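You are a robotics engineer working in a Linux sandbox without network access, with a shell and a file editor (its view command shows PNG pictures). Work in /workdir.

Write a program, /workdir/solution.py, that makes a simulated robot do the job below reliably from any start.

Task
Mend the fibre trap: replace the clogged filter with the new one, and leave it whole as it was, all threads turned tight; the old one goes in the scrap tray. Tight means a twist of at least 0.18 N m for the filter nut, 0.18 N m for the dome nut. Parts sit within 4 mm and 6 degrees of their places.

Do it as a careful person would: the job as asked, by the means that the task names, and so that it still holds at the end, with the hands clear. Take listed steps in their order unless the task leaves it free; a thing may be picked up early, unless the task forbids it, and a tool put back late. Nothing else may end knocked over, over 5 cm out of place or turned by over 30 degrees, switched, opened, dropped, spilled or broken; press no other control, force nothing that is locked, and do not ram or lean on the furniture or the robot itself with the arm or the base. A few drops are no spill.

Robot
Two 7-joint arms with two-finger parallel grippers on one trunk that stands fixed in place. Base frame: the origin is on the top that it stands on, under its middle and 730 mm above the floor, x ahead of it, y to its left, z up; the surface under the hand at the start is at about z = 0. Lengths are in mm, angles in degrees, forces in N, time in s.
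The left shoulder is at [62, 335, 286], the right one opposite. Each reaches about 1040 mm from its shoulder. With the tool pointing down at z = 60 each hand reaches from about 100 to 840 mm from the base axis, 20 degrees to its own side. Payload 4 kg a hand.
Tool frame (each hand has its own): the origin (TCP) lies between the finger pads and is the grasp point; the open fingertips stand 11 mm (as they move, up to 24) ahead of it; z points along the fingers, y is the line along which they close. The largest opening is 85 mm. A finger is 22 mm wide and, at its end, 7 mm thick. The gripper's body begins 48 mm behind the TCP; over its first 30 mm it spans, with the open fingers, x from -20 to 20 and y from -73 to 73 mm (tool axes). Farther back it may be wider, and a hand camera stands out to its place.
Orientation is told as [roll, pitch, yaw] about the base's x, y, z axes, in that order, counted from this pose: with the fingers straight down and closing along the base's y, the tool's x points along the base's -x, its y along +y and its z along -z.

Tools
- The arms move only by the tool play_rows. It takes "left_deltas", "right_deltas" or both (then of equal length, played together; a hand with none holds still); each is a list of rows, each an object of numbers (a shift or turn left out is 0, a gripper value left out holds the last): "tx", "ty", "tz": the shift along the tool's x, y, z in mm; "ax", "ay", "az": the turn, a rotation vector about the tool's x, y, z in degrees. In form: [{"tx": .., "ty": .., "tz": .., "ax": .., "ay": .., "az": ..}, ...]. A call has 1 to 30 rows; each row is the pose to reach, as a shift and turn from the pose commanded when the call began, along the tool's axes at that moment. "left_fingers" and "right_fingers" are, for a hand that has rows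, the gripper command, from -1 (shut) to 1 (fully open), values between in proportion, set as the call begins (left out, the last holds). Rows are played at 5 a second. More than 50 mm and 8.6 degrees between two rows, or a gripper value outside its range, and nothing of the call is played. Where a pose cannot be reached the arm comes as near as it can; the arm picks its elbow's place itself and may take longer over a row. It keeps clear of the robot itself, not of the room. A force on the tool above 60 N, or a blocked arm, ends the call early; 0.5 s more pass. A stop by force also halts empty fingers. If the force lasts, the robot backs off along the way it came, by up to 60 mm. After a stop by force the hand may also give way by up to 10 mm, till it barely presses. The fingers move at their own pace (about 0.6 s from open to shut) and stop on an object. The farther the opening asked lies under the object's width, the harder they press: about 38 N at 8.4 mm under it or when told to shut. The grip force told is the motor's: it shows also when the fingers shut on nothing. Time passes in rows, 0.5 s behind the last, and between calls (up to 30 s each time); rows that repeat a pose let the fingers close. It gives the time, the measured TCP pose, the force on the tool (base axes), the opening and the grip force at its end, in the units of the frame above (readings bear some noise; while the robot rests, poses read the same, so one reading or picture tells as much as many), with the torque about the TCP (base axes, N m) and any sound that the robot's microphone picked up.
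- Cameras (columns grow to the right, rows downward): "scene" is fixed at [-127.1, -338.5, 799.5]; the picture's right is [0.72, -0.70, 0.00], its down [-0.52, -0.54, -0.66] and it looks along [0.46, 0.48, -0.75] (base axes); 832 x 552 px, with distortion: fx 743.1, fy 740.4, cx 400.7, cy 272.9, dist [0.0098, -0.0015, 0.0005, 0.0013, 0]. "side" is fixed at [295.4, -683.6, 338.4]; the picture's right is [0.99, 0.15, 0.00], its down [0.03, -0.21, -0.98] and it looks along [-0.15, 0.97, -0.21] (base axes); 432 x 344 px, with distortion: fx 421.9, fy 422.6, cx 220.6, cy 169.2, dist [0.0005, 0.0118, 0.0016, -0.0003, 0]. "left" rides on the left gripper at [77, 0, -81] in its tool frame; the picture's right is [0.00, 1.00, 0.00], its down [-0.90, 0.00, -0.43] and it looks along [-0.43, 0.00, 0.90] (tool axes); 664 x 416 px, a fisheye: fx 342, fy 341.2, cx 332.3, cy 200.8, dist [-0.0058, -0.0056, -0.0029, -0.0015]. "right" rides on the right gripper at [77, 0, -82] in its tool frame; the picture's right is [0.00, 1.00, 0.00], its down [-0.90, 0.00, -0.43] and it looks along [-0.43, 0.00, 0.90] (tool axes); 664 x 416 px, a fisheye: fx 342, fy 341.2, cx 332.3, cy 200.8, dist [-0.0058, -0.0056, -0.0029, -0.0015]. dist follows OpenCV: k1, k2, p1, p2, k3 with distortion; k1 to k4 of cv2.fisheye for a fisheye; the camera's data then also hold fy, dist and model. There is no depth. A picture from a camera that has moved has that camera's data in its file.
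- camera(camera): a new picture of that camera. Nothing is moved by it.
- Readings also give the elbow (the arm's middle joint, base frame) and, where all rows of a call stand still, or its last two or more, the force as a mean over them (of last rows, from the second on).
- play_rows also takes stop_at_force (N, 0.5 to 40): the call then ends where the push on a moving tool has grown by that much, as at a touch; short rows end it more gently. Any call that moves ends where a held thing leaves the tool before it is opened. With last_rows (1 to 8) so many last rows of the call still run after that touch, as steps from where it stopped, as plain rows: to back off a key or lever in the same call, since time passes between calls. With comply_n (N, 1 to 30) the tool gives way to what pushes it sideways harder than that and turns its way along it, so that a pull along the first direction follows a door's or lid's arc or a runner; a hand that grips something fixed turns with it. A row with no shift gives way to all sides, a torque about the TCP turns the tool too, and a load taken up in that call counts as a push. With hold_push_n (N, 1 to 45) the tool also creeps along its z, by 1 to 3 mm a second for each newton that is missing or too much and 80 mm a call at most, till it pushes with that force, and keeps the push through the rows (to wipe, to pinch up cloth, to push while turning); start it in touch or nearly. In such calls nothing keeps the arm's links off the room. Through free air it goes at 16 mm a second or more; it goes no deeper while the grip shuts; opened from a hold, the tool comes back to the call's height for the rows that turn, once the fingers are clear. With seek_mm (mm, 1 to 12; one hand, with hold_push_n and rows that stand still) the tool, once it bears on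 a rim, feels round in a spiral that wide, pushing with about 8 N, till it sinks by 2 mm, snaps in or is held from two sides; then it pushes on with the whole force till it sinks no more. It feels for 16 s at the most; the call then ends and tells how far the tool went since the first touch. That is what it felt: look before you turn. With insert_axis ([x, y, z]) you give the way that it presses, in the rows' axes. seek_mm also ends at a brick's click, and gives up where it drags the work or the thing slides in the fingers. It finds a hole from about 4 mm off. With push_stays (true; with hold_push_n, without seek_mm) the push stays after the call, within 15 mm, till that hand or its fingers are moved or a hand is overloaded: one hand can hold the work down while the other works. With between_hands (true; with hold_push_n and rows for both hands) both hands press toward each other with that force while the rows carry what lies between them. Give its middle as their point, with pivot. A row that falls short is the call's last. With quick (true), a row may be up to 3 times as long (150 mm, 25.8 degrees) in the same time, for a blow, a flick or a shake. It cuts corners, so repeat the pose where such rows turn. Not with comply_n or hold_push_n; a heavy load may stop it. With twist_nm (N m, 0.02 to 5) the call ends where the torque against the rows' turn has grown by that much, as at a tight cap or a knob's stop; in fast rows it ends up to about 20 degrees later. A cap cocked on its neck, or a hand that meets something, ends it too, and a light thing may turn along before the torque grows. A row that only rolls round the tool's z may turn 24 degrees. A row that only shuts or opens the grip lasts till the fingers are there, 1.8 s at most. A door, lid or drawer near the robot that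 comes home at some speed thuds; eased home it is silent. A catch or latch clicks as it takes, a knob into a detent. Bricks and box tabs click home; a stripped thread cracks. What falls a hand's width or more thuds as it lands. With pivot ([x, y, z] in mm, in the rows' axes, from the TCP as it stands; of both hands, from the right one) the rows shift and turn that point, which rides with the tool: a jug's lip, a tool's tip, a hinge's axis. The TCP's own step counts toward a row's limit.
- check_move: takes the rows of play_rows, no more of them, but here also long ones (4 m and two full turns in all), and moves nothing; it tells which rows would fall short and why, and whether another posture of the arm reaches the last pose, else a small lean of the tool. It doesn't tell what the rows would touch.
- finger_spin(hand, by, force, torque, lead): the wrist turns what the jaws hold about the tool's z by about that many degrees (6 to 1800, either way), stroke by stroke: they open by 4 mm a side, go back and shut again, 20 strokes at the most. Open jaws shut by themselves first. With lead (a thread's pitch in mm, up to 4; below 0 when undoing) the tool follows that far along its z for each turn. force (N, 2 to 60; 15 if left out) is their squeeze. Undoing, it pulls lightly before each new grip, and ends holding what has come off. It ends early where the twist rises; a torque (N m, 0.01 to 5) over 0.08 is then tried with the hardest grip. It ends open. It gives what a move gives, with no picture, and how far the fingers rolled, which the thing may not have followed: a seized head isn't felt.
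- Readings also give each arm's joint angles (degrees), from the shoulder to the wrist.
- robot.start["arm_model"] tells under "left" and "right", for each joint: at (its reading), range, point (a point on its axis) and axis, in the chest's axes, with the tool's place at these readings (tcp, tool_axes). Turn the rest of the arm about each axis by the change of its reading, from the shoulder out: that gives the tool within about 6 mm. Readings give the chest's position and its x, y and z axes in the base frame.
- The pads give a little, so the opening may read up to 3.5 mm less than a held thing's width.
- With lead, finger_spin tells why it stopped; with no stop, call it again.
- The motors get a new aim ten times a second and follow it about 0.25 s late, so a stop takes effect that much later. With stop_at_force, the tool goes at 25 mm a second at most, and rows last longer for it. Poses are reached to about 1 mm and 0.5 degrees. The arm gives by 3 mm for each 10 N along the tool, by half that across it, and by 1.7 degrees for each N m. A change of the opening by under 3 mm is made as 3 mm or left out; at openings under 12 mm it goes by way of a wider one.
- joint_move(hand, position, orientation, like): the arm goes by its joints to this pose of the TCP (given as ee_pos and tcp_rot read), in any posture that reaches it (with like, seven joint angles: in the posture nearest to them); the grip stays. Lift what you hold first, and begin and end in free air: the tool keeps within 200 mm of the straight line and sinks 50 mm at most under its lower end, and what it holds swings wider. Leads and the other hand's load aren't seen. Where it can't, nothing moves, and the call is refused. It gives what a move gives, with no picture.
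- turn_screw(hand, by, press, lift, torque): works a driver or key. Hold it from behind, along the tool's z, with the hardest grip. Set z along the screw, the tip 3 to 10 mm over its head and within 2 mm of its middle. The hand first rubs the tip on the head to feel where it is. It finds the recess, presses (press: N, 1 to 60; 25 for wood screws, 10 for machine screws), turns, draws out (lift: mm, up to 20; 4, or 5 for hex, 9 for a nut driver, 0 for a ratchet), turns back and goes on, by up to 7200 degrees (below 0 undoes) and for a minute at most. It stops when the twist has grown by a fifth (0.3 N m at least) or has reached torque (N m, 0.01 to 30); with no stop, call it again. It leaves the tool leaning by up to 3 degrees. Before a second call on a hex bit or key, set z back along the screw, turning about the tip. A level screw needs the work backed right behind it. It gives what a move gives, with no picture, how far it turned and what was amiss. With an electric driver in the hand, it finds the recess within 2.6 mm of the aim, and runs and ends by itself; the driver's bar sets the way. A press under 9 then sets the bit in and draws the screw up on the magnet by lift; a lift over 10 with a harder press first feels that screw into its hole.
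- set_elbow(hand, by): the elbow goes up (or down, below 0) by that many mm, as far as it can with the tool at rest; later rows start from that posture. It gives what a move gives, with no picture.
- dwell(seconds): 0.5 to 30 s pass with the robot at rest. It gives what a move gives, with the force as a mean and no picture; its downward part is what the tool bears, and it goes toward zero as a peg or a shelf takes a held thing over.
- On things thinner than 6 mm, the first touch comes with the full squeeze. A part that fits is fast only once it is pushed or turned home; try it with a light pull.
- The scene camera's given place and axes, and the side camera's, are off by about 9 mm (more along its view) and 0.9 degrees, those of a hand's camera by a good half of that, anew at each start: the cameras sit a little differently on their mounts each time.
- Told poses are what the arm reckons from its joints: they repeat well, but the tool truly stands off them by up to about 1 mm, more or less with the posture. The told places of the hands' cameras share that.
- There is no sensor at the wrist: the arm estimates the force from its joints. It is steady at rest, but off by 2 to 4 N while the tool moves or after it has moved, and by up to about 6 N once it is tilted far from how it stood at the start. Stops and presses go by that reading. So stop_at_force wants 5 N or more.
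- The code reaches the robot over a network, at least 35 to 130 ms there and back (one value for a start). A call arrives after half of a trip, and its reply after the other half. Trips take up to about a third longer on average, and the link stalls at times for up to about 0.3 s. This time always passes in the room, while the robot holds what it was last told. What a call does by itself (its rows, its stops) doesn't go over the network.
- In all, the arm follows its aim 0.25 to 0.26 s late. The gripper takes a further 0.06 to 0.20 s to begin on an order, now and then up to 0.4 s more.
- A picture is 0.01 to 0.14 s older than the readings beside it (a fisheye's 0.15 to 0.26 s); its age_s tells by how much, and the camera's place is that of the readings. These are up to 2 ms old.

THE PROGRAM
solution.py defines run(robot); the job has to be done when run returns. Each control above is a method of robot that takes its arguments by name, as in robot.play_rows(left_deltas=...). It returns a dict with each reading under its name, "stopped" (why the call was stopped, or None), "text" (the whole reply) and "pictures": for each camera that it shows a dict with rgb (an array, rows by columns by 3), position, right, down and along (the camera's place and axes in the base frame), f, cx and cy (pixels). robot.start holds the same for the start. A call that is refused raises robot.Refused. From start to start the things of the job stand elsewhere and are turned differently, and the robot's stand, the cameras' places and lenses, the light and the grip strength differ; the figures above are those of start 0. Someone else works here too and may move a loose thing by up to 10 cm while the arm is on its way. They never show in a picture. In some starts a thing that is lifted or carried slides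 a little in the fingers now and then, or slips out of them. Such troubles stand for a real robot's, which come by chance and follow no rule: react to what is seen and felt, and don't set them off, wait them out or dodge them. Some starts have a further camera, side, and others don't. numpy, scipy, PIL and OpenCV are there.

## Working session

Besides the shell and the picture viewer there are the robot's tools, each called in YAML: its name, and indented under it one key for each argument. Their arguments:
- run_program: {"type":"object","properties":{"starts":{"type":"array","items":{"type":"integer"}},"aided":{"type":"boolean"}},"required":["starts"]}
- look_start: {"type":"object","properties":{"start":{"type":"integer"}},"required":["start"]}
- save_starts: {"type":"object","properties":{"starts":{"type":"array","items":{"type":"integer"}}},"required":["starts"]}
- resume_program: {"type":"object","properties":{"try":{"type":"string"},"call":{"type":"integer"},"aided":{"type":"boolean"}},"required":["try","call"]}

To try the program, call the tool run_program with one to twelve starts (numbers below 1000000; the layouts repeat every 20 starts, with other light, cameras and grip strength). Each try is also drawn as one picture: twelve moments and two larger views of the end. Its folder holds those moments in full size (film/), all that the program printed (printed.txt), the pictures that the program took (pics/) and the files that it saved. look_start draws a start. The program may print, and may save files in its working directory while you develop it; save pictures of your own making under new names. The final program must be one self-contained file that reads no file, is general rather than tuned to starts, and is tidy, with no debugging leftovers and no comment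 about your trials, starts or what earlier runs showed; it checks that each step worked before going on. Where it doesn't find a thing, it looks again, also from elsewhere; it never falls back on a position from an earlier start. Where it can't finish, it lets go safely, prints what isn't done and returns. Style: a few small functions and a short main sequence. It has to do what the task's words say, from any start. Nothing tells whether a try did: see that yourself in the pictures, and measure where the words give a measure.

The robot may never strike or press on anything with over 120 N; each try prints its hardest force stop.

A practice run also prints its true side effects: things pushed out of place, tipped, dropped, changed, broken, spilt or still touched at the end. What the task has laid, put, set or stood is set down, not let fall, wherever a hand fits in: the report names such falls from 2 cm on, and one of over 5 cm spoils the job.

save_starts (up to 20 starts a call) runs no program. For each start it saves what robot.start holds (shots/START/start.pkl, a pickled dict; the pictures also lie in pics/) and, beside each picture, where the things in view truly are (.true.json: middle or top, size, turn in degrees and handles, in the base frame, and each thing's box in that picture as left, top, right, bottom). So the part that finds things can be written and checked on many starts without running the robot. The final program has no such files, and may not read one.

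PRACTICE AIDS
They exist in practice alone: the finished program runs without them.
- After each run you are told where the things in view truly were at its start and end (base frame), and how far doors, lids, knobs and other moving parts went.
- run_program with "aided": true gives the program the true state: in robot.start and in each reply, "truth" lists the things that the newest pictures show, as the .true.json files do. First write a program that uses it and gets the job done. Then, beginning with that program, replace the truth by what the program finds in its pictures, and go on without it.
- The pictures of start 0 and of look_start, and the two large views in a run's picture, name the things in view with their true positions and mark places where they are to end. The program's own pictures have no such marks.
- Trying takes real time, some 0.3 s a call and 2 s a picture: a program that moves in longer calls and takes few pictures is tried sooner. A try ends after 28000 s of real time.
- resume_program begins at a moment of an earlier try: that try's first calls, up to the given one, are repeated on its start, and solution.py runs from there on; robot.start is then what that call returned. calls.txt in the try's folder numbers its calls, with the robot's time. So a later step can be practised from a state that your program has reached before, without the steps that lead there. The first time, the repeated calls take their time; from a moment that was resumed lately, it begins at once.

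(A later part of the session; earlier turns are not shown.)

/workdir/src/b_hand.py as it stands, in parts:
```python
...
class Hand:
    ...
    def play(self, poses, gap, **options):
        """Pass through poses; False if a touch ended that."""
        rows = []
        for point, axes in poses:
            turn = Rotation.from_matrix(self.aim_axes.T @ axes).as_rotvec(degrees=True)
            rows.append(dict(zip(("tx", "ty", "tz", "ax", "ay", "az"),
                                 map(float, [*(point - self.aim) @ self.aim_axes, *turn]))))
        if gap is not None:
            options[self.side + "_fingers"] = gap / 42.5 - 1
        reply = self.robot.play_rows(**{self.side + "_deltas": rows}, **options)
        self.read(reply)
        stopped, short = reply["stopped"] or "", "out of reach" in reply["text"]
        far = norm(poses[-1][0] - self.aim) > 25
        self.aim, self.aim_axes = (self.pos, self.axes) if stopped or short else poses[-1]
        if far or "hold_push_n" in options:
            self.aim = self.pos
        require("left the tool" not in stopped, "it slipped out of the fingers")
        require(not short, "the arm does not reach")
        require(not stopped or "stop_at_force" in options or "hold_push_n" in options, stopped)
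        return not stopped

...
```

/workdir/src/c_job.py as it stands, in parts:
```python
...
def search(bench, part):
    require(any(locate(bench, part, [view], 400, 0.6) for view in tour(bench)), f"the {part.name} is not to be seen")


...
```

```bash
cd /workdir && sed -n 425,462p runs/033_start45/log.txt | sed 's/ j\[.*//; s/'"'"'//g; s/stop_at_force/saf/' | cut -c1-200; echo; sed -n 200,244p runs/033_start40/log.txt | sed 's/ j\[.*//; s/'"'"'//g; s/stop_at_force/saf/' | cut -c1-200
```

```text
#334 camera left
   see DOME check_load r 10 [245.    24.42  79.4 ] yaw 89.9 q 0.30 d [ 7.97 -5.84  0.  ] err [ 7.   -5.58 20.4 ] tyaw -90.0 tilt 0
   load dome hang [  0.41   0.32 108.5 ] skew -89.85 free [  1.22   0.65 107.65] share 0.25 gap 34.0
>> set_down . left @334
<< choose . dome [left] [[  70.   -299.65    0.  ] [  70.   -289.65    0.  ] [  70.   -279.65    0.  ] ... [ 310.    340.35    0.  ] [ 310.    350.35    0.  ] [ 310.    360.35    0.  ]] = [left [ 100.
#335 t764.7 L 2x[0.0, 0.0, -59.7, 0.0]  -> [236.8, 30.9, 248.3] [-0.2, -0.1, 179.6] F[-0.7, -0.4, 0.4] Tz -0.18 gap 34.0/42.5
      truth trap dome [238.0, 31.0, 175.0] yaw -90.0 tilt 0 [120.0, 231.0]
#336 t766.5 L 6x[-0.4, 0.6, 0.3, -45.3]  -> [236.4, 29.9, 247.8] [-0.1, -0.2, -135.3] F[-2.1, -1.2, -1.7] Tz -0.3 gap 34.0/42.2
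      truth trap dome [237.0, 31.0, 175.0] yaw -45.0 tilt 0 [119.0, 231.0]
#337 t768.6 L 7x[-237.9, 45.0, 0.0, 0.0]  -> [99.5, -170.4, 247.2] [-0.1, -0.2, -135.4] F[-0.1, -0.7, 0.3] Tz -0.11 gap 34.0/42.1
      truth trap dome [100.0, -170.0, 174.0] yaw -45.0 tilt 0 [119.0, 230.0]
      truth trap dome [100.0, -169.0, 175.0] yaw -45.0 tilt 0 [119.0, 230.0]
#339 camera left
   see NEW_FILTER watch r 8 [ 197.25 -134.82   -0.  ] yaw -0.0 q 0.93 d [ 0.73  0.34 -0.  ] err [-0.75  0.18 -0.  ] tyaw -175.0 tilt 0
   see DOME_NUT watch r 8 [ 280.88 -180.95    0.  ] yaw -0.0 q 0.81 d [ 1.42 -0.61 -0.  ] err [0.88 0.05 0.  ] tyaw 55.0 tilt 0
<< watch . left = False cpu 0.0
#341 camera left
   see DOME check_load r 10 [ 109.84 -169.61  138.8 ] yaw -225.8 q 0.37 d [10.03  0.16 -0.  ] err [ 9.84 -0.61 19.8 ] tyaw -45.0 tilt 0
   load dome hang [  7.06   7.36 109.93] skew -90.32 free [  6.98   7.33 110.18] share 0.47 gap 34.0
#342 t772.3 L 1x[-3.8, -4.2, 0.0, -0.2]  -> [94.2, -170.4, 247.3] [-0.1, -0.2, -134.9] F[0.3, -1.1, 1.7] Tz -0.25 gap 34.0/42.2
      truth trap dome [95.0, -170.0, 175.0] yaw -45.0 tilt 0 [119.0, 230.0]
#343 t773.0 L 1x[-1.2, -2.2, 0.0, 0.1]  -> [92.0, -169.1, 247.6] [-0.1, -0.2, -134.8] F[0.2, -1.3, 0.3] Tz -0.34 gap 34.0/42.3
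      truth trap dome [92.0, -168.0, 175.0] yaw -45.0 tilt 0 [119.0, 230.0]
#344 t773.8 L 1x[-0.9, -0.7, 0.0, 0.1]  -> [90.7, -170.1, 247.3] [-0.1, -0.2, -134.9] F[0.5, -0.3, -0.2] Tz -0.29 gap 34.0/41.4
      truth trap dome [91.0, -169.0, 174.0] yaw -45.0 tilt 0 [119.0, 230.0]
#345 t774.7 L 1x[0.1, -0.5, 0.0, 0.1]  -> [89.7, -169.2, 247.0] [-0.1, -0.2, -134.9] F[0.6, -0.1, 0.2] Tz -0.25 gap 34.0/42.3
#346 t775.5 L 1x[0.2, 0.3, 0.0, 0.1]  -> [89.9, -169.2, 247.5] [-0.1, -0.2, -134.9] F[0.8, -0.2, 0.2] Tz -0.26 gap 34.0/42.4
      truth trap dome [91.0, -169.0, 175.0] yaw -45.0 tilt 0 [119.0, 230.0]
#347 t780.0 L 20x[0.0, 0.0, 98.0, 0.0] {saf: 10.0} -> [90.4, -168.9, 148.6] [-0.2, -0.1, -135.4] F[-0.8, -0.2, 1.0] Tz -0.21 gap 34.0/42.0
      truth trap dome [91.0, -168.0, 76.0] yaw -45.0 tilt 0 [20.0, 132.0]
#348 t781.6 L 5x[-0.3, 0.2, 23.9, 0.0] {saf: 10.0} -> [90.4, -169.9, 128.2] [-0.1, -0.2, -135.4] F[-0.6, -1.3, 6.2] Tz -0.07 gap 34.0/42.5
      truth trap dome [91.0, -169.0, 56.0] yaw -45.0 tilt 0 [0.0, 111.0]
#349 t782.7 L 15x[0.0, 0.0, 21.2, 0.0] {saf: 7} -> [90.1, -170.0, 128.2] [0.0, -0.2, -135.3] F[-0.1, 0.5, 2.0] Tz 0.01 gap 34.0/42.6
      | stopped in row 3 (left hand): the force on the tool changed by as much as was asked; the commanded pose now lies on the rows line, as far along as the tool got
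!! set_down something is in the way @349
!! remove something is in the way @349
>> recover . @349
#350 t787.3 L 20x[-0.3, -0.0, -79.1, 0.0] {saf: 15} -> [90.0, -169.5, 207.6] [-0.3, 0.3, -135.3] F[-0.1, 0.4, 0.5] Tz -0.28 gap 34.0/43.3

      truth dome nut [237.0, 118.0, 86.0] yaw -8.0 tilt 0 [79.0, 93.0]
#164 camera right
   see DOME_NUT check_load r 10 [237.19 117.22  79.8 ] yaw 90.1 q 0.58 d [0.19 0.02 0.  ] err [ 0.19 -0.78  0.8 ] tyaw -8.0 tilt 0
   load left dome nut hang [-0.01  0.22 27.9 ] skew 179.98 free [ 1.21  0.24 26.34] share 0.67 gap 25.5
>> set_down . right @164
<< choose . left dome nut [right] [[  70.   -300.47    0.  ] [  70.   -290.47    0.  ] [  70.   -280.47    0.  ] ... [ 310.    339.53    0.  ] [ 310.    349.53    0.  ] [ 310.    359.53    0.  ]] = [r
#165 t399.2 R 4x[0.0, 0.0, -107.6, 0.0]  -> [236.6, 117.0, 216.0] [-0.1, 0.1, -89.9] F[-0.4, 0.3, -2.1] Tz 0.04 gap 25.5/43.0
      truth dome nut [237.0, 117.0, 194.0] yaw -8.0 tilt 0 [187.0, 202.0]
#166 t400.4 R 3x[-87.5, 0.9, 1.0, 0.0]  -> [238.3, 29.9, 215.1] [-0.1, 0.2, -89.9] F[-1.7, 0.4, -1.5] Tz -0.04 gap 25.5/42.9
      truth dome nut [238.0, 30.0, 193.0] yaw -8.0 tilt 0 [186.0, 201.0]
#167 t401.3 R 2x[-0.4, -0.7, 0.1, 15.1]  -> [237.4, 29.8, 214.5] [-0.2, 0.1, -104.8] F[-0.7, 1.4, -0.6] Tz -0.09 gap 25.5/42.2
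      truth dome nut [237.0, 30.0, 193.0] yaw -23.0 tilt 0 [186.0, 200.0]
#168 t403.2 R 6x[191.2, -59.2, 0.0, 0.0]  -> [229.6, 229.0, 214.1] [0.1, -0.1, -105.2] F[-0.7, 0.2, -0.9] Tz -0.18 gap 24.5/43.3
      truth dome nut [230.0, 229.0, 192.0] yaw -35.0 tilt 0 [185.0, 199.0]
      truth dome nut [230.0, 229.0, 193.0] yaw -35.0 tilt 0 [186.0, 200.0]
#170 camera right
   see TRAY watch r 8 [336.45 334.38   0.  ] yaw 75.7 q 0.28 d [-2.06  2.57  0.  ] err [0.45 0.38 0.  ] tyaw -105.0 tilt 0
   see TRAY locate r 115 [322.14 326.72   0.  ] yaw -12.9 q 0.26 d [-16.37  -5.09   0.  ] err [-13.86  -7.28   0.  ] tyaw -105.0 tilt 0
   see TRAY locate r 115 [327.01 297.78   0.  ] yaw 75.3 q 0.23 d [-11.5  -34.03   0.  ] err [ -8.99 -36.22   0.  ] tyaw -105.0 tilt 0
<< locate . scrap tray [.] 115 0.65 = False cpu 0.3
<< watch . right = False cpu 0.3
#172 camera right
   see DOME_NUT check_load r 10 [229.78 228.46 186.9 ] yaw 74.9 q 0.57 d [ 0.13 -0.46  0.  ] err [-0.22 -0.54  0.9 ] tyaw -35.0 tilt 0
   load left dome nut hang [-0.42  0.46 27.9 ] skew 179.98 free [ 0.17  0.5  27.22] share 0.70 gap 24.5
#173 t406.5 R 1x[0.7, -0.0, 0.0, -0.1]  -> [230.2, 230.0, 214.8] [0.1, 0.0, -105.2] F[-0.7, 0.4, -1.0] Tz -0.2 gap 24.5/42.7
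      truth dome nut [230.0, 230.0, 193.0] yaw -35.0 tilt 0 [186.0, 200.0]
#174 t407.2 R 1x[-0.1, -0.3, 0.0, -0.1]  -> [229.5, 230.4, 214.8] [0.1, 0.0, -105.1] F[-0.7, 0.5, -1.1] Tz -0.18 gap 24.5/42.7
      truth dome nut [229.0, 231.0, 193.0] yaw -35.0 tilt 0 [186.0, 200.0]
#175 t411.0 R 20x[0.0, 0.0, 98.2, 0.0] {saf: 10.0} -> [229.1, 230.5, 132.7] [0.1, -0.1, -104.6] F[-1.6, 1.1, 0.1] Tz -0.04 gap 0.0/33.3
      | heard: thud
      | stopped in row 17 (right hand): the held thing left the tool; the commanded pose is now the measured one
      truth dome nut [236.0, 185.0, 7.0] yaw 54.0 tilt 180 [0.0, 14.0]
!! set_down it slipped out of the fingers @175
!! remove it slipped out of the fingers @175
>> recover . @175
#176 t412.4 R 2x[0.0, 0.0, 0.0, 0.0] {gap: 39.0} -> [229.1, 230.5, 132.6] [0.1, -0.1, -104.6] F[-1.4, 0.9, 0.4] Tz -0.06 gap 38.8/0.0
      truth dome nut [236.0, 184.0, 7.0] yaw 54.0 tilt 180 [0.0, 14.0]
#177 t414.1 R 6x[-0.1, 0.1, -82.3, 0.0]  -> [229.1, 230.3, 215.0] [0.1, 0.0, -104.6] F[-1.4, -0.3, -0.8] Tz -0.12 gap 38.8/0.0
#179 camera right
   see DOME_NUT recover r 3 [239.31 121.46  62.  ] yaw -0.0 q 0.32 d [1.97 4.32 0.  ] err [  3.31 -62.54  62.  ] tyaw 54.0 tilt 180
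   see DOME_NUT locate r 115 [236.5  183.63  -0.  ] yaw 0.0 q 0.81 d [  7.4  -46.77  -0.  ] err [ 0.5  -0.37 -0.  ] tyaw 54.0 tilt 180
   see DOME_NUT locate r 115 [267.37 330.16   0.  ] yaw -0.0 q 0.21 d [38.27 99.76  0.  ] err [ 31.37 146.16   0.  ] tyaw 54.0 tilt 180
<< locate . left dome nut [.] 115 0.55 = True cpu 0.1
>> remove . left dome nut @179
== STEP remove right dome nut @179
```

```bash
cd /workdir && for s in 40 41 42 43 44 45 47 48 49 50 51 52; do echo "== $s"; grep "see .* check_load" runs/033_start$s/log.txt | head -16 | python3 -c "
import sys,re
out=[]
for l in sys.stdin:
    k=l.split()[1]; q=re.search(r' q ([\d.]+)',l)[1]; m=re.search(r'err \[(.*?)\]',l)
    e=[round(float(x)) for x in m[1].split()] if m else None
    out.append('%s %s %s t%s'%(k[:6],q,str(e).replace(' ',''),l.split()[-1]))
print(' | '.join(out))
"; done
```

```text
== 40
DOME_N 0.58 [0,-1,1] t0 | DOME_N 0.57 [0,-1,1] t0 | DOME_N 0.59 [1,0,1] t0 | DOME_N 0.54 [1,1,1] t0 | DOME 0.63 [0,0,0] t0 | DOME 0.61 [1,0,0] t0 | FILTER 0.64 [0,-2,0] t0 | FILTER 0.62 [0,-1,0] t0 | LID 0.61 [1,-1,0] t0 | LID 0.64 [0,-1,1] t0 | LID 0.64 [1,-1,0] t0 | LID 0.62 [0,-1,1] t0 | LID 0.61 [1,-1,1] t1 | LID 0.61 [1,-1,0] t0 | LID 0.63 [0,-1,0] t0 | LID 0.61 [1,-1,0] t0
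== 41
DOME_N 0.60 [0,1,3] t0 | DOME_N 0.47 [1,1,3] t0 | DOME_N 0.61 [0,-2,2] t0 | DOME_N 0.55 [1,-1,2] t0 | DOME 0.62 [0,-1,0] t0 | DOME 0.65 [0,0,-1] t0 | FILTER 0.56 [0,0,-1] t0 | FILTER 0.63 [1,-1,0] t0 | LID 0.57 [1,0,0] t0 | LID 0.65 [0,-1,0] t0 | LID 0.65 [0,-1,0] t0 | LID 0.63 [0,0,1] t1 | LID 0.63 [0,0,0] t0 | LID 0.62 [0,0,0] t1 | LID 0.65 [1,-1,0] t0 | LID 0.62 [0,0,0] t1
== 42
DOME_N 0.54 [1,1,2] t0 | DOME_N 0.59 [2,2,2] t0 | DOME_N 0.58 [0,0,1] t0 | DOME_N 0.60 [-1,0,2] t0 | DOME 0.34 [6,-7,17] t0 | DOME 0.31 [-1,-9,18] t0 | DOME 0.30 [-1,-9,17] t0 | DOME 0.31 [-1,-9,18] t0 | DOME 0.32 [-1,-9,20] t1 | DOME 0.32 [-1,-9,19] t0 | DOME 0.31 [-1,-10,18] t0 | DOME 0.28 [-9,-1,19] t0 | DOME 0.32 [0,-10,19] t1
== 43
DOME_N 0.51 [-1,0,1] t0 | DOME_N 0.59 [-1,0,1] t0 | DOME_N 0.59 [-1,-1,1] t0 | DOME_N 0.58 [-1,-1,2] t0 | DOME 0.62 [-2,-1,0] t0 | DOME 0.60 [-1,-2,0] t0 | FILTER 0.56 [-1,-1,0] t0 | FILTER 0.57 [-1,-1,0] t0 | LID 0.58 [-1,-1,0] t0 | LID 0.61 [-1,-1,0] t0 | LID 0.62 [-2,-2,0] t0 | LID 0.61 [-2,-1,0] t0 | LID 0.63 [-1,-1,0] t1 | LID 0.59 [-1,-1,0] t0 | LID 0.63 [-1,-1,0] t0 | LID 0.62 [-1,-1,0] t0
== 44
DOME_N 0.51 [0,1,2] t0 | DOME_N 0.52 [1,1,2] t0 | DOME_N 0.65 [1,-1,3] t0 | DOME_N 0.57 [1,0,3] t0 | DOME 0.65 [0,1,0] t0 | DOME 0.64 [-1,0,0] t0 | FILTER 0.56 [0,-1,-1] t0 | FILTER 0.54 [-1,0,0] t0 | LID 0.57 [-1,1,-1] t0 | LID 0.60 [1,0,0] t1 | LID 0.62 [0,1,0] t1 | LID 0.61 [-1,1,0] t0 | LID 0.62 [0,0,0] t1 | LID 0.61 [0,1,-1] t0 | LID 0.61 [0,1,0] t1 | LID 0.59 [0,1,0] t1
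== 45
DOME_N 0.53 [-1,2,1] t0 | DOME_N 0.54 [0,1,1] t0 | DOME_N 0.58 [0,0,2] t0 | DOME_N 0.56 [1,0,2] t0 | DOME 0.30 [7,-6,20] t0 | DOME 0.37 [10,-1,20] t0 | DOME 0.39 [9,-1,19] t1 | DOME 0.38 [9,0,18] t0 | DOME 0.39 [9,-1,19] t0 | DOME 0.40 [9,-1,17] t0 | DOME 0.38 [9,0,18] t0 | DOME 0.38 [9,-1,18] t0 | DOME 0.39 [9,0,18] t0
== 47
DOME_N 0.60 [0,0,2] t0 | DOME_N 0.60 [0,-1,2] t0 | DOME_N 0.58 [0,-1,2] t0 | DOME_N 0.56 [1,0,2] t0 | DOME 0.64 [0,-1,0] t0 | DOME 0.68 [0,-1,0] t0 | FILTER 0.60 [0,1,0] t0 | FILTER 0.64 [0,1,0] t0 | LID 0.56 [-1,0,0] t0 | LID 0.54 [0,0,0] t0 | SLEEVE 0.72 [0,0,0] t1 | SLEEVE 0.75 [1,1,0] t1 | OLD_FI 0.66 [-1,0,0] t1 | OLD_FI 0.67 [-1,-1,0] t0 | NEW_FI 0.73 [-1,0,0] t0 | NEW_FI 0.52 [0,1,0] t0
== 48
DOME_N 0.46 [1,1,2] t0 | DOME_N 0.49 [2,0,2] t0 | DOME_N 0.63 [0,-1,1] t0 | DOME_N 0.58 [-1,-1,1] t0 | DOME 0.65 [0,-1,0] t0 | DOME 0.59 [1,-1,-1] t0 | FILTER 0.63 [0,1,0] t0 | FILTER 0.63 [0,0,0] t0 | LID 0.57 [1,-1,0] t0 | LID 0.64 [2,-1,0] t0 | SLEEVE 0.68 [-1,1,0] t1 | SLEEVE 0.73 [-1,0,0] t1 | OLD_FI 0.77 [2,-2,-1] t1 | OLD_FI 0.71 [1,-2,0] t1
== 49
DOME_N 0.53 [-2,1,1] t0 | DOME_N 0.55 [-1,0,1] t0 | DOME_N 0.57 [0,-1,2] t0 | DOME_N 0.53 [1,1,2] t0 | DOME 0.63 [0,0,0] t0 | DOME 0.64 [0,0,0] t0 | FILTER 0.64 [0,0,0] t0 | FILTER 0.61 [0,0,0] t0 | LID 0.58 [0,0,0] t0 | LID 0.56 [0,0,1] t0 | LID 0.56 [0,0,1] t1 | LID 0.56 [0,0,0] t0 | LID 0.57 [0,0,0] t1 | LID 0.56 [0,1,0] t0 | LID 0.57 [-1,0,0] t0 | LID 0.59 [-1,0,0] t1
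== 50
DOME_N 0.59 [0,0,2] t0 | DOME_N 0.60 [1,0,1] t0 | DOME_N 0.62 [0,-1,1] t0 | DOME_N 0.57 [1,0,1] t0 | DOME 0.66 [0,-1,0] t0 | DOME 0.69 [0,-2,1] t0 | FILTER 0.57 [1,-2,0] t0 | FILTER 0.59 [-1,-1,-1] t0 | LID 0.55 [0,1,0] t0 | LID 0.63 [-1,0,0] t0 | LID 0.65 [-1,-1,0] t0 | LID 0.65 [0,0,0] t0 | LID 0.65 [-1,0,0] t0 | LID 0.65 [-1,-1,-1] t0 | LID 0.64 [-1,0,-1] t0 | LID 0.64 [-1,0,0] t0
== 51
DOME_N 0.49 [1,0,2] t0 | DOME_N 0.58 [1,-1,2] t0 | DOME_N 0.63 [0,-1,2] t0 | DOME_N 0.57 [0,-1,1] t0 | DOME 0.65 [0,-2,0] t0 | DOME 0.64 [0,-1,0] t0 | FILTER 0.63 [0,1,0] t0 | FILTER 0.58 [0,0,0] t0 | LID 0.54 [0,0,0] t0 | LID 0.62 [0,0,1] t0 | LID 0.60 [0,0,0] t0 | LID 0.61 [0,0,1] t0 | LID 0.64 [0,0,0] t0 | LID 0.64 [-1,0,0] t0 | LID 0.62 [0,0,0] t0 | LID 0.61 [0,0,-1] t0
== 52
DOME_N 0.53 [0,3,2] t0 | DOME_N 0.53 [2,2,2] t0 | DOME_N 0.58 [1,-1,2] t0 | DOME_N 0.50 [-1,0,2] t0 | DOME 0.61 [1,0,0] t0 | DOME 0.65 [1,0,0] t0 | FILTER 0.58 [0,0,0] t0 | FILTER 0.64 [0,0,1] t0 | LID 0.61 [0,2,0] t0 | LID 0.56 [0,1,0] t0 | LID 0.57 [1,1,0] t1 | LID 0.54 [-1,1,0] t1 | LID 0.52 [0,0,0] t1 | LID 0.57 [0,0,0] t0 | LID 0.57 [0,1,-1] t0 | LID 0.59 [-1,1,-1] t0
```

```bash
cd /workdir && sed -n 947,982p runs/033_start47/log.txt | sed 's/ j\[.*//; s/'"'"'//g; s/stop_at_force/saf/' | cut -c1-200; echo; sed -n 712,750p runs/033_start47/log.txt | grep -v "truth\|see" | sed 's/ j\[.*//; s/'"'"'//g; s/stop_at_force/saf/' | cut -c1-200
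```

```text
== STEP refit sleeve @662
>> refit . sleeve @662
>> approach . sleeve @662
<< choose . sleeve [left right] [[ 162.12 -191.35   -0.  ]] . = [left [ 162.12 -191.35   -0.  ] 180] cpu 0.0
#663 t1345.7 L 3x[0.0, 0.0, -96.3, -0.0]  -> [236.5, -19.1, 214.6] [-0.2, 0.1, 89.7] F[0.6, 0.4, 1.8] Tz 0.22 gap 58.5/0.1
#664 t1348.7 L 12x[0.8, -0.4, -0.4, -90.3]  -> [237.1, -20.0, 215.1] [0.4, 0.1, -179.8] F[-0.3, 1.4, -1.2] Tz 0.11 gap 58.5/0.0
#665 t1351.2 L 6x[-74.8, 171.4, 0.0, 0.0]  -> [162.5, -191.1, 216.9] [0.4, 0.1, -179.9] F[-1.1, 2.2, 0.6] Tz 0.2 gap 58.5/0.1
#667 camera left
   see DOME_NUT watch r 8 [  98.87 -148.83    0.  ] yaw -0.0 q 0.83 d [ 0.42  0.95 -0.  ] err [-0.13  1.17  0.  ] tyaw 52.0 tilt 0
   see FILTER_NUT watch r 8 [ 230.52 -200.82    0.  ] yaw 0.0 q 0.93 d [0.19 0.44 0.  ] err [-0.48  1.18  0.  ] tyaw -37.0 tilt 0
   see LID watch r 8 [ 302.2  -224.96    0.  ] yaw 0.0 q 0.00 d [ 2.25  4.94 -0.  ] err [1.2  5.04 0.  ] tyaw -168.0 tilt 0
   see LID locate r 115 [ 217.62 -153.13    0.  ] yaw -0.0 q 0.13 d [-82.33  76.77  -0.  ] err [-83.38  76.87   0.  ] tyaw -168.0 tilt 0
   see LID locate r 115 [ 225.31 -192.42    0.  ] yaw 0.0 q 0.13 d [-74.64  37.48   0.  ] err [-75.69  37.58   0.  ] tyaw -168.0 tilt 0
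<< locate . lid [.] 115 0.65 = False cpu 0.1
   see SLEEVE watch r 8 [ 162.17 -190.53   -0.  ] yaw 0.0 q 0.90 d [ 0.06  0.82 -0.  ] err [ 0.17  0.47 -0.  ] tyaw -2.0 tilt 0
<< watch . left = False cpu 0.1
#669 camera left
   see SLEEVE locate r 115 [ 161.83 -190.51   -0.  ] yaw -0.0 q 0.90 d [-0.29  0.85 -0.  ] err [-0.17  0.49 -0.  ] tyaw -2.0 tilt 0
   see SLEEVE locate r 115 [ 182.7  -185.09   -0.  ] yaw -0.0 q 0.20 d [20.58  6.26 -0.  ] err [20.7   5.91 -0.  ] tyaw -2.0 tilt 0
<< locate . sleeve [.] 115 = True cpu 0.0
<< approach = left cpu 0.2
>> straddle left sleeve @669
#670 t1356.0 L 4x[-0.7, -0.6, 0.0, 0.0] {gap: 71.0} -> [162.1, -190.6, 215.6] [0.3, 0.1, -180.0] F[-0.5, 1.2, -0.4] Tz 0.26 gap 71.4/0.1
#671 t1360.6 L 20x[0.0, 0.0, 99.7, 0.0] {saf: 10.0} -> [161.7, -191.1, 115.3] [0.3, 0.1, -180.0] F[-1.8, 0.8, 1.6] Tz 0.32 gap 71.4/0.1
#672 t1361.8 L 3x[0.1, -0.6, 13.0, 0.0] {saf: 10.0} -> [161.1, -190.1, 102.4] [0.3, 0.1, -180.0] F[-1.1, 1.9, 0.3] Tz 0.35 gap 71.4/0.0
#674 camera left
   see SLEEVE confirm r 8 [ 162.29 -190.89   -0.  ] yaw -0.0 q 0.85 d [ 0.46 -0.39 -0.  ] err [ 0.29  0.11 -0.  ] tyaw -2.0 tilt 0
#675 t1363.7 L 1x[0.7, 0.4, 0.0, 0.0]  -> [162.7, -190.1, 102.5] [0.3, 0.1, -179.9] F[-2.8, 1.9, -0.3] Tz 0.29 gap 71.4/0.1
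#676 t1364.5 L 1x[-0.2, 0.5, 0.0, 0.1]  -> [161.8, -191.2, 102.7] [0.3, 0.1, -180.0] F[-1.9, 1.5, -1.2] Tz 0.25 gap 71.4/0.1
#677 t1365.3 L 1x[0.3, -0.2, 0.0, 0.0]  -> [162.0, -191.1, 102.6] [0.3, 0.1, -180.0] F[-1.9, 1.5, -1.1] Tz 0.25 gap 71.4/0.0
#678 t1368.2 L 12x[0.0, 0.0, 34.6, 0.0] {saf: 10.0} -> [162.0, -191.1, 67.8] [0.3, 0.1, -180.0] F[0.6, 0.5, 0.8] Tz 0.21 gap 71.4/0.1
>> lift left sleeve @678
#679 t1369.4 L 2x[0.0, 0.0, 0.0, 0.0] {gap: 53.0} -> [162.2, -191.3, 68.3] [0.3, 0.1, -180.0] F[0.4, 2.0, 1.7] Tz 0.19 gap 53.4/1.7
      truth foam sleeve [162.0, -192.0, 35.0] yaw -2.0 tilt 0 [0.0, 69.0]
!! lift the fingers have missed the sleeve @679
!! refit the fingers have missed the sleeve @679

== STEP remove sleeve @525
>> remove . sleeve @525
<< choose . sleeve [left right] [[  70.   -349.94    0.  ] [  70.   -339.94    0.  ] [  70.   -329.94    0.  ] ... [ 310.    290.06    0.  ] [ 310.    300.06    0.  ] [ 310.    310.06    0.  ]] = [lef
#526 t1156.2 L 5x[0.0, 0.0, -169.5, 0.0]  -> [299.7, -229.9, 216.6] [0.0, -0.1, 15.2] F[-1.4, 1.5, 1.0] Tz 0.21 gap 37.4/0.1
#527 t1158.2 L 7x[6.8, 219.0, 1.6, 0.0]  -> [236.4, -19.2, 214.7] [-0.2, -0.2, 15.1] F[-2.2, 1.4, -0.4] Tz 0.26 gap 37.4/0.0
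#528 t1160.8 L 10x[-0.3, -0.8, -0.3, -75.1]  -> [237.3, -20.5, 214.3] [0.0, -0.1, 90.3] F[0.0, 1.6, 0.3] Tz 0.27 gap 37.4/0.0
>> straddle left sleeve @528
#529 t1162.4 L 4x[-0.7, 0.3, 0.0, 0.0] {gap: 71.0} -> [236.8, -19.9, 214.2] [0.0, -0.1, 89.9] F[0.4, 0.5, 0.1] Tz 0.33 gap 71.0/0.0
#530 t1167.0 L 20x[0.0, 0.0, 97.2, 0.0] {saf: 10.0} -> [236.8, -19.9, 117.2] [0.0, -0.1, 89.9] F[0.1, 0.2, 0.9] Tz 0.27 gap 71.0/0.0
#532 camera left
#533 t1171.1 L 12x[0.0, 0.0, 33.2, 0.0] {saf: 10.0} -> [237.0, -19.6, 83.5] [0.0, -0.1, 89.9] F[0.5, 0.3, 1.0] Tz 0.15 gap 71.0/0.2
#534 t1171.9 L 1x[0.3, 0.2, 0.0, -0.0]  -> [237.1, -19.9, 84.0] [0.0, -0.1, 89.9] F[0.5, 0.3, 0.9] Tz 0.16 gap 71.0/0.0
#535 t1172.7 L 1x[0.1, 0.3, 0.0, -0.0]  -> [236.3, -20.5, 84.1] [0.0, -0.1, 89.9] F[0.1, 0.4, 0.9] Tz 0.11 gap 71.0/0.0
#536 t1173.4 L 1x[-0.3, -0.2, 0.0, -0.0]  -> [236.3, -20.4, 83.9] [0.0, -0.1, 89.9] F[0.1, 0.4, 0.9] Tz 0.11 gap 71.0/0.1
#537 t1174.2 L 1x[-0.2, -0.2, 0.0, -0.0]  -> [237.2, -19.7, 84.0] [0.0, -0.1, 90.4] F[0.3, 0.8, -0.3] Tz 0.07 gap 71.0/0.0
#538 t1175.0 L 1x[0.2, 0.3, 0.0, 0.3]  -> [237.2, -19.8, 84.1] [0.0, 0.0, 89.9] F[0.7, 1.1, -1.0] Tz 0.03 gap 71.0/0.0
#539 t1175.7 L 1x[0.2, 0.3, 0.0, -0.0]  -> [236.5, -20.6, 84.2] [0.0, -0.1, 89.9] F[1.6, -0.3, -1.4] Tz 0.03 gap 71.0/0.1
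#540 t1176.5 L 1x[-0.3, -0.1, 0.0, -0.0]  -> [236.5, -20.5, 84.1] [0.0, -0.1, 89.9] F[1.6, -0.3, -1.4] Tz 0.02 gap 71.0/0.1
#541 t1177.3 L 1x[-0.3, -0.1, 0.0, -0.0]  -> [236.4, -18.7, 83.7] [0.0, -0.1, 89.9] F[0.6, 0.3, 0.9] Tz 0.11 gap 71.0/0.1
>> lift left sleeve @541
#542 t1178.5 L 2x[0.0, 0.0, 0.0, 0.0] {gap: 53.0} -> [236.4, -18.8, 83.8] [0.0, -0.1, 89.9] F[0.6, 0.4, 1.1] Tz 0.1 gap 57.3/14.1
#543 t1183.0 L 20x[0.0, 0.0, -76.0, 0.0] {saf: 15} -> [236.5, -19.6, 160.5] [0.0, 0.0, 89.9] F[-0.9, 0.9, -0.8] Tz 0.25 gap 57.3/13.9
#545 camera left
   load sleeve hang [ 0.97  0.56 67.8 ] skew -89.90 free [ 0.78  0.5  67.96] share 0.63 gap 57.3
>> set_down . left @545
<< choose . sleeve [left] [[  70.   -349.94    0.  ] [  70.   -339.94    0.  ] [  70.   -329.94    0.  ] ... [ 310.    290.06    0.  ] [ 310.    300.06    0.  ] [ 310.    310.06    0.  ]] = [left [ 16
#546 t1185.5 L 2x[0.0, 0.0, -54.5, 0.0]  -> [237.1, -20.0, 214.6] [0.0, -0.1, 89.9] F[-1.4, -0.8, 0.5] Tz 0.3 gap 57.3/14.1
#547 t1188.4 L 12x[-0.1, 0.2, -0.4, -90.0]  -> [236.7, -20.0, 214.8] [-0.1, 0.1, 179.9] F[-0.2, 1.1, 1.0] Tz 0.2 gap 57.3/14.5
#548 t1191.0 L 6x[-76.9, 170.0, 0.0, 0.0]  -> [160.9, -189.3, 216.0] [-0.1, 0.1, 179.9] F[-1.6, 0.9, -1.0] Tz 0.36 gap 57.3/14.5
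#550 camera left
```

```bash
cd /workdir && sed -n 792,835p runs/033_start48/log.txt | sed 's/'"'"'//g; s/stop_at_force/saf/' | cut -c1-200; echo; sed -n 1082,1104p runs/033_start48/log.txt | sed 's/'"'"'//g; s/stop_at_force/saf/' | cut -c1-260
```

```text
== STEP scrap clogged filter @560
>> scrap . clogged filter @560
>> approach . scrap tray @560
<< choose . scrap tray [left right] [[290.06 207.66   4.  ] [293.06 207.66   4.  ] [296.06 207.66   4.  ] [299.06 207.66   4.  ] [302.06 207.66   4.  ] [284.06 210.66   4.  ] [287.06 210.66   4.  ] [2
#561 t1211.0 L 7x[0.0, 0.0, -238.2, 0.0]  -> [180.8, -210.6, 340.3] [0.1, 0.1, 164.9] F[0.6, 1.3, -0.9] Tz 0.3 gap 71.7/0.1 j[30, 52, -51]
#562 t1212.7 L 6x[66.7, -162.9, 0.3, 0.0]  -> [287.5, -70.5, 339.8] [0.2, 0.0, 164.9] F[-1.3, 1.3, 0.4] Tz 0.1 gap 71.7/0.0 j[33, 76, -34]
#563 t1217.2 L joint_move  -> [482.2, 335.3, 800.0] [0.3, 65.1, -180.0] F[-0.4, 1.2, 0.0] Tz -0.12 gap 71.7/0.1 j[2, 53, 1]
#564 t1220.8 R joint_move  -> [288.0, -70.8, 340.0] [0.1, 0.1, -130.6] F[0.0, 1.4, 0.5] Tz -0.01 gap 38.1/0.0 j[-4, 95, 0]
#565 t1222.2 R 4x[0.0, 0.0, 125.0, 0.0]  -> [287.7, -70.5, 215.1] [0.1, 0.0, -130.5] F[-0.8, 1.1, -0.3] Tz -0.03 gap 38.1/0.1 j[-1, 112, 0]
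#566 t1223.1 R 2x[-0.2, -0.2, 0.1, -10.4]  -> [287.8, -70.9, 215.1] [0.2, 0.1, -120.0] F[-0.7, 0.6, 0.5] Tz -0.02 gap 38.1/0.1 j[-3, 112, 10]
#567 t1225.5 R 9x[270.1, -142.5, 0.0, 0.0]  -> [298.5, 234.8, 214.6] [0.3, -0.1, -120.0] F[-0.3, 1.0, 0.4] Tz -0.03 gap 38.1/0.0 j[-5, 53, -9]
#569 camera right
   see TRAY watch r 8 [297.01 233.86  -0.  ] yaw -85.4 q 0.59 d [ 0.95  2.2  -0.  ] err [ 1.01  0.86 -0.  ] tyaw -86.0 tilt 0
   see DOME_NUT watch r 8 [350.73 108.3    0.  ] yaw -0.0 q 0.84 d [ 0.32 -0.69 -0.  ] err [ 0.73 -1.7   0.  ] tyaw -7.0 tilt 0
   see DOME watch r 8 [149.35 128.6    0.  ] yaw 449.5 q 0.52 d [-0.73 -0.44 -0.  ] err [ 0.35 -1.4   0.  ] tyaw -90.0 tilt 0
<< watch . right = False cpu 0.1
#571 camera right
   see TRAY locate r 115 [295.89 249.89  -0.  ] yaw -85.5 q 0.54 d [-0.17 18.23 -0.  ] err [-0.11 16.89 -0.  ] tyaw -86.0 tilt 0
   see TRAY locate r 115 [280.89 238.09  -0.  ] yaw -175.4 q 0.43 d [-15.17   6.43  -0.  ] err [-15.11   5.09  -0.  ] tyaw -86.0 tilt 0
<< locate . scrap tray [.] 115 = True cpu 0.3
<< choose . scrap tray [left right] [[289.89 225.89   4.  ] [292.89 225.89   4.  ] [295.89 225.89   4.  ] [298.89 225.89   4.  ] [301.89 225.89   4.  ] [283.89 228.89   4.  ] [286.89 228.89   4.  ] [2
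#572 t1228.9 R 1x[9.2, -8.3, -0.4, 0.0]  -> [296.4, 246.3, 215.9] [0.2, 0.1, -120.1] F[-1.2, -0.6, 0.0] Tz 0.04 gap 38.1/0.1 j[-5, 50, -9]
#574 camera right
   see TRAY watch r 8 [295.54 250.75  -0.  ] yaw -85.2 q 0.46 d [-0.35  0.86 -0.  ] err [-0.46 17.75 -0.  ] tyaw -86.0 tilt 0
   see DOME_NUT watch r 8 [350.58 108.3    0.  ] yaw -0.0 q 0.86 d [ 0.16 -0.69 -0.  ] err [ 0.58 -1.7   0.  ] tyaw -7.0 tilt 0
   see DOME watch r 8 [148.93 128.38   0.  ] yaw 449.5 q 0.50 d [-1.16 -0.67  0.  ] err [-0.07 -1.62  0.  ] tyaw -90.0 tilt 0
<< watch . right = False cpu 0.1
#576 camera right
   see TRAY locate r 115 [295.47 250.79  -0.  ] yaw -85.3 q 0.50 d [-0.42  0.9  -0.  ] err [-0.53 17.79 -0.  ] tyaw -86.0 tilt 0
   see TRAY locate r 115 [280.57 238.29  -0.  ] yaw -175.7 q 0.39 d [-15.32 -11.6   -0.  ] err [-15.43   5.29  -0.  ] tyaw -86.0 tilt 0
<< locate . scrap tray [.] 115 = False cpu 0.2
>> search . scrap tray @576
#577 t1232.8 R 4x[-11.6, 1.7, -125.0, 0.0]  -> [291.6, 235.8, 340.6] [0.0, 0.1, -120.0] F[-1.5, 0.0, -0.6] Tz -0.03 gap 38.1/0.0 j[-5, 29, -8]
#578 t1235.3 R 9x[-267.4, 149.5, 0.6, 0.0]  -> [287.8, -71.3, 339.7] [-0.1, 0.1, -120.1] F[0.0, 1.5, -0.3] Tz -0.02 gap 38.1/0.2 j[-2, 95, 11]
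#579 t1238.3 R joint_move  -> [482.6, -334.7, 800.1] [0.2, 64.7, -180.0] F[1.5, 3.1, 4.1] Tz -0.44 gap 38.1/0.1 j[1, 52, 1]
#580 t1242.5 L joint_move  -> [287.3, -70.6, 340.1] [0.2, 0.0, 119.0] F[-2.0, 2.4, -1.0] Tz 0.22 gap 71.7/0.0 j[24, 75, 8]
#581 t1243.4 L 2x[0.0, 0.0, -40.0, -0.0]  -> [287.1, -70.4, 380.5] [0.2, 0.1, 119.0] F[-2.1, 0.3, -1.3] Tz 0.34 gap 71.7/0.1 j[24, 68, 8]
#582 t1246.4 L 12x[-14.3, 26.0, 0.5, 93.3]  -> [257.6, -70.9, 379.8] [-0.2, 0.0, 25.8] F[-1.2, 1.9, -1.4] Tz 0.06 gap 71.7/0.1 j[5, 71, 92]
#584 camera left
   see TRAY locate r 400 [294.16 230.36  -0.  ] yaw -86.0 q 0.86 d [ -1.73 -19.53   0.  ] 
   see TRAY locate r 400 [295.33 208.5   -0.  ] yaw -87.1 q 0.73 d [ -0.56 -41.39  -0.  ] 
<< locate . scrap tray [.] 400 0.60 = True cpu 1.3
<< choose . scrap tray [left right] [[288.16 206.36   4.  ] [291.16 206.36   4.  ] [294.16 206.36   4.  ] [297.16 206.36   4.  ] [300.16 206.36   4.  ] [282.16 209.36   4.  ] [285.16 209.36   4.  ] [2
#585 t1249.8 L 2x[0.0, 0.0, 39.8, 0.0]  -> [257.6, -69.7, 339.9] [-0.1, 0.0, 26.0] F[-1.1, 1.0, 0.3] Tz 0.2 gap 71.7/0.0 j[5, 78, 92]

== STEP refit new filter @734
>> refit . new filter @734
>> approach . new filter @734
<< choose . new filter [left right] [[  73.99 -226.85   -0.  ]] . = [left [  73.99 -226.85   -0.  ] 225] cpu 0.0
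#735 t1483.8 R 7x[0.0, 0.0, -234.4, 0.0]  -> [296.6, 230.7, 340.4] [-0.1, -0.1, -120.2] F[-1.5, 0.2, 0.1] Tz 0.08 gap 58.0/0.1 j[-5, 30, -8]
#736 t1486.3 R 9x[-265.2, 143.2, 0.4, 0.0]  -> [287.4, -70.6, 339.7] [-0.1, 0.0, -120.3] F[-0.5, 2.3, 0.6] Tz -0.05 gap 58.0/0.0 j[-4, 95, 10]
#737 t1489.9 R joint_move  -> [481.8, -334.8, 799.8] [0.5, 65.0, -179.3] F[0.0, 3.3, 4.6] Tz -0.6 gap 58.0/0.0 j[2, 52, 1]
#738 t1493.9 L joint_move  -> [286.8, -70.4, 339.5] [-0.2, -0.1, 118.9] F[-0.7, 0.7, -0.4] Tz 0.28 gap 80.4/0.0 j[24, 75, 8]
#739 t1495.2 L 4x[0.0, 0.0, 125.0, -0.0]  -> [287.5, -70.3, 214.8] [-0.1, -0.1, 118.9] F[0.9, 1.3, 0.9] Tz 0.37 gap 80.4/0.1 j[23, 92, 11]
#740 t1498.6 L 14x[0.1, 0.2, -0.2, -105.9]  -> [287.6, -70.6, 214.9] [0.2, 0.0, -134.8] F[-1.2, 0.7, -0.2] Tz 0.28 gap 80.4/0.1 j[49, 92, -82]
#741 t1500.7 L 8x[-261.5, -40.4, 0.0, 0.0]  -> [93.5, -212.5, 215.0] [0.1, 0.1, -135.0] F[-1.7, 1.2, -0.1] Tz 0.12 gap 80.4/0.0 j[46, 74, -109]
      | left hand out of reach, approached as far as the arm can: row 8 (row 8: the arm would meet the other arm; short by 25.0 mm and 0.0 degrees)
!! approach the arm does not reach @741
!! refit the arm does not reach @741
>> recover . @741
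#742 t1501.7 L 2x[0.0, 0.0, 0.0, 0.0] {gap: 80.0} -> [93.5, -212.5, 214.9] [0.1, 0.0, -135.0] F[-1.4, 1.4, 0.6] Tz 0.3 gap 80.4/0.1 j[46, 74, -109]
#743 t1502.5 L 1x[0.0, 0.0, 0.0, -0.0]  -> [93.5, -212.5, 215.0] [0.1, 0.0, -135.0] F[-1.4, 1.4, 0.6] Tz 0.3 gap 80.4/0.0 j[46, 74, -109]
>> refit . new filter @743
>> approach . new filter @743
<< choose . new filter [left right] [[  73.99 -226.85   -0.  ]] . = [left [  73.99 -226.85   -0.  ] 225] cpu 0.0
#744 t1503.2 L 1x[-23.9, -3.6, 0.0, 0.0]  -> [93.5, -212.5, 215.0] [0.1, 0.0, -135.0] F[-1.4, 1.4, 0.6] Tz 0.3 gap 80.4/0.1 j[46, 74, -109]
      | left hand out of reach, approached as far as the arm can: row 1 (row 1: the arm would meet the other arm; short by 24.0 mm and 0.0 degrees)
!! approach the arm does not reach @744
```

```bash
cd /workdir && grep -l "lift .* sleeve" runs/*/log.txt | while read f; do echo $f; grep -A4 ">> lift .* sleeve" $f | grep "^#" | sed 's/ j\[.*//; s/'"'"'//g; s/stop_at_force/saf/' | cut -c1-170; done
```

```text
runs/030_start26/log.txt
#120 t1247.7 L 2x[0.0, 0.0, 0.0, 0.0] {gap: 54.0} -> [235.1, -69.7, 83.9] [0.1, -0.2, 89.9] F[-0.8, 1.0, 1.2] Tz -0.01 gap 56.8/7.1
#121 t1252.2 L 20x[0.0, 0.0, -76.0, 0.0] {saf: 15} -> [235.5, -70.0, 160.9] [0.0, -0.1, 89.9] F[0.9, 0.9, -0.6] Tz -0.08 gap 56.8/6.6
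#246 t1435.8 L 2x[0.0, 0.0, 0.0, 0.0] {gap: 54.0} -> [271.5, -299.9, 67.8] [0.1, 0.1, -120.0] F[0.9, -0.1, 1.4] Tz 0.06 gap 54.4/1.3
#247 t1437.8 L 7x[0.0, 0.0, -25.0, 0.0] {saf: 15} -> [271.4, -299.6, 93.4] [0.0, 0.1, -120.0] F[-0.5, 0.7, -0.8] Tz 0.02 gap 54.0/1.2
#249 camera left
runs/033_start47/log.txt
#542 t1178.5 L 2x[0.0, 0.0, 0.0, 0.0] {gap: 53.0} -> [236.4, -18.8, 83.8] [0.0, -0.1, 89.9] F[0.6, 0.4, 1.1] Tz 0.1 gap 57.3/14.1
#543 t1183.0 L 20x[0.0, 0.0, -76.0, 0.0] {saf: 15} -> [236.5, -19.6, 160.5] [0.0, 0.0, 89.9] F[-0.9, 0.9, -0.8] Tz 0.25 gap 57.3/13.9
#679 t1369.4 L 2x[0.0, 0.0, 0.0, 0.0] {gap: 53.0} -> [162.2, -191.3, 68.3] [0.3, 0.1, -180.0] F[0.4, 2.0, 1.7] Tz 0.19 gap 53.4/1.7
#692 t1388.1 L 2x[0.0, 0.0, 0.0, 0.0] {gap: 53.0} -> [161.6, -191.7, 68.0] [0.3, 0.1, -180.0] F[0.6, 1.5, 1.7] Tz 0.14 gap 51.9/1.8
#713 t1413.2 L 2x[0.0, 0.0, 0.0, 0.0] {gap: 53.0} -> [161.7, -191.4, 68.7] [0.4, 0.1, -180.0] F[-2.7, 0.7, 1.4] Tz 0.28 gap 53.0/2.2
#734 t1438.5 L 2x[0.0, 0.0, 0.0, 0.0] {gap: 53.0} -> [161.9, -192.4, 68.5] [0.4, 0.1, -180.0] F[0.4, 0.5, 2.5] Tz 0.3 gap 53.4/1.4
runs/033_start48/log.txt
#538 t1177.4 L 2x[0.0, 0.0, 0.0, 0.0] {gap: 53.0} -> [287.6, -70.2, 84.1] [0.0, -0.1, 90.0] F[0.0, 1.6, -1.0] Tz 0.28 gap 57.1/13.0
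#539 t1181.9 L 20x[0.0, 0.0, -76.0, 0.0] {saf: 15} -> [287.1, -71.0, 159.9] [0.0, -0.1, 90.0] F[0.4, 1.3, 0.0] Tz 0.12 gap 57.1/13.1
```

```bash
cd /workdir && ls runs/033_start48/pics | awk 'NR%12==0' | tr '\n' ' '; ls runs/033_start48 | head -30; ls runs/033_start48/pics | wc -l; grep -n "camera" runs/033_start48/calls.txt | awk -F: '{print $2}' | sed -n 40,75p | cut -c1-60 | tr '\n' ';'
```

```text
013_left.png 034_left.png 061_right.png 206_right.png 375_right.png 494_left.png 557_right.png 603_left.png 640_left.png 676_right.png 703_right.png 732_right.png 778_right.png calls.txt
film
film.png
log.txt
pics
printed.txt
solution.py
state_0.z
state_180.z
state_318.z
state_353.z
state_455.z
state_520.z
state_560.z
state_59.z
state_734.z
state_750.z
state_752.z
survey.pkl
162
520 1146.5 s camera;530 1168.7 s camera;541 1183.0 s camera;546 1189.7 s camera;548 1191.0 s camera;560 1208.9 s camera;569 1226.6 s camera;571 1227.8 s camera;574 1230.0 s camera;576 1231.2 s camera;584 1247.5 s camera;593 1264.7 s camera;595 1265.9 s camera;598 1268.1 s camera;600 1269.3 s camera;608 1286.3 s camera;619 1306.6 s camera;621 1307.8 s camera;624 1310.1 s camera;626 1311.3 s camera;634 1327.6 s camera;643 1345.3 s camera;645 1346.5 s camera;648 1348.7 s camera;650 1349.9 s camera;658 1366.9 s camera;669 1387.0 s camera;671 1388.2 s camera;674 1390.5 s camera;676 1391.7 s camera;684 1408.6 s camera;693 1426.1 s camera;695 1427.3 s camera;702 1439.5 s camera;719 1456.6 s camera;724 1464.3 s camera;
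```

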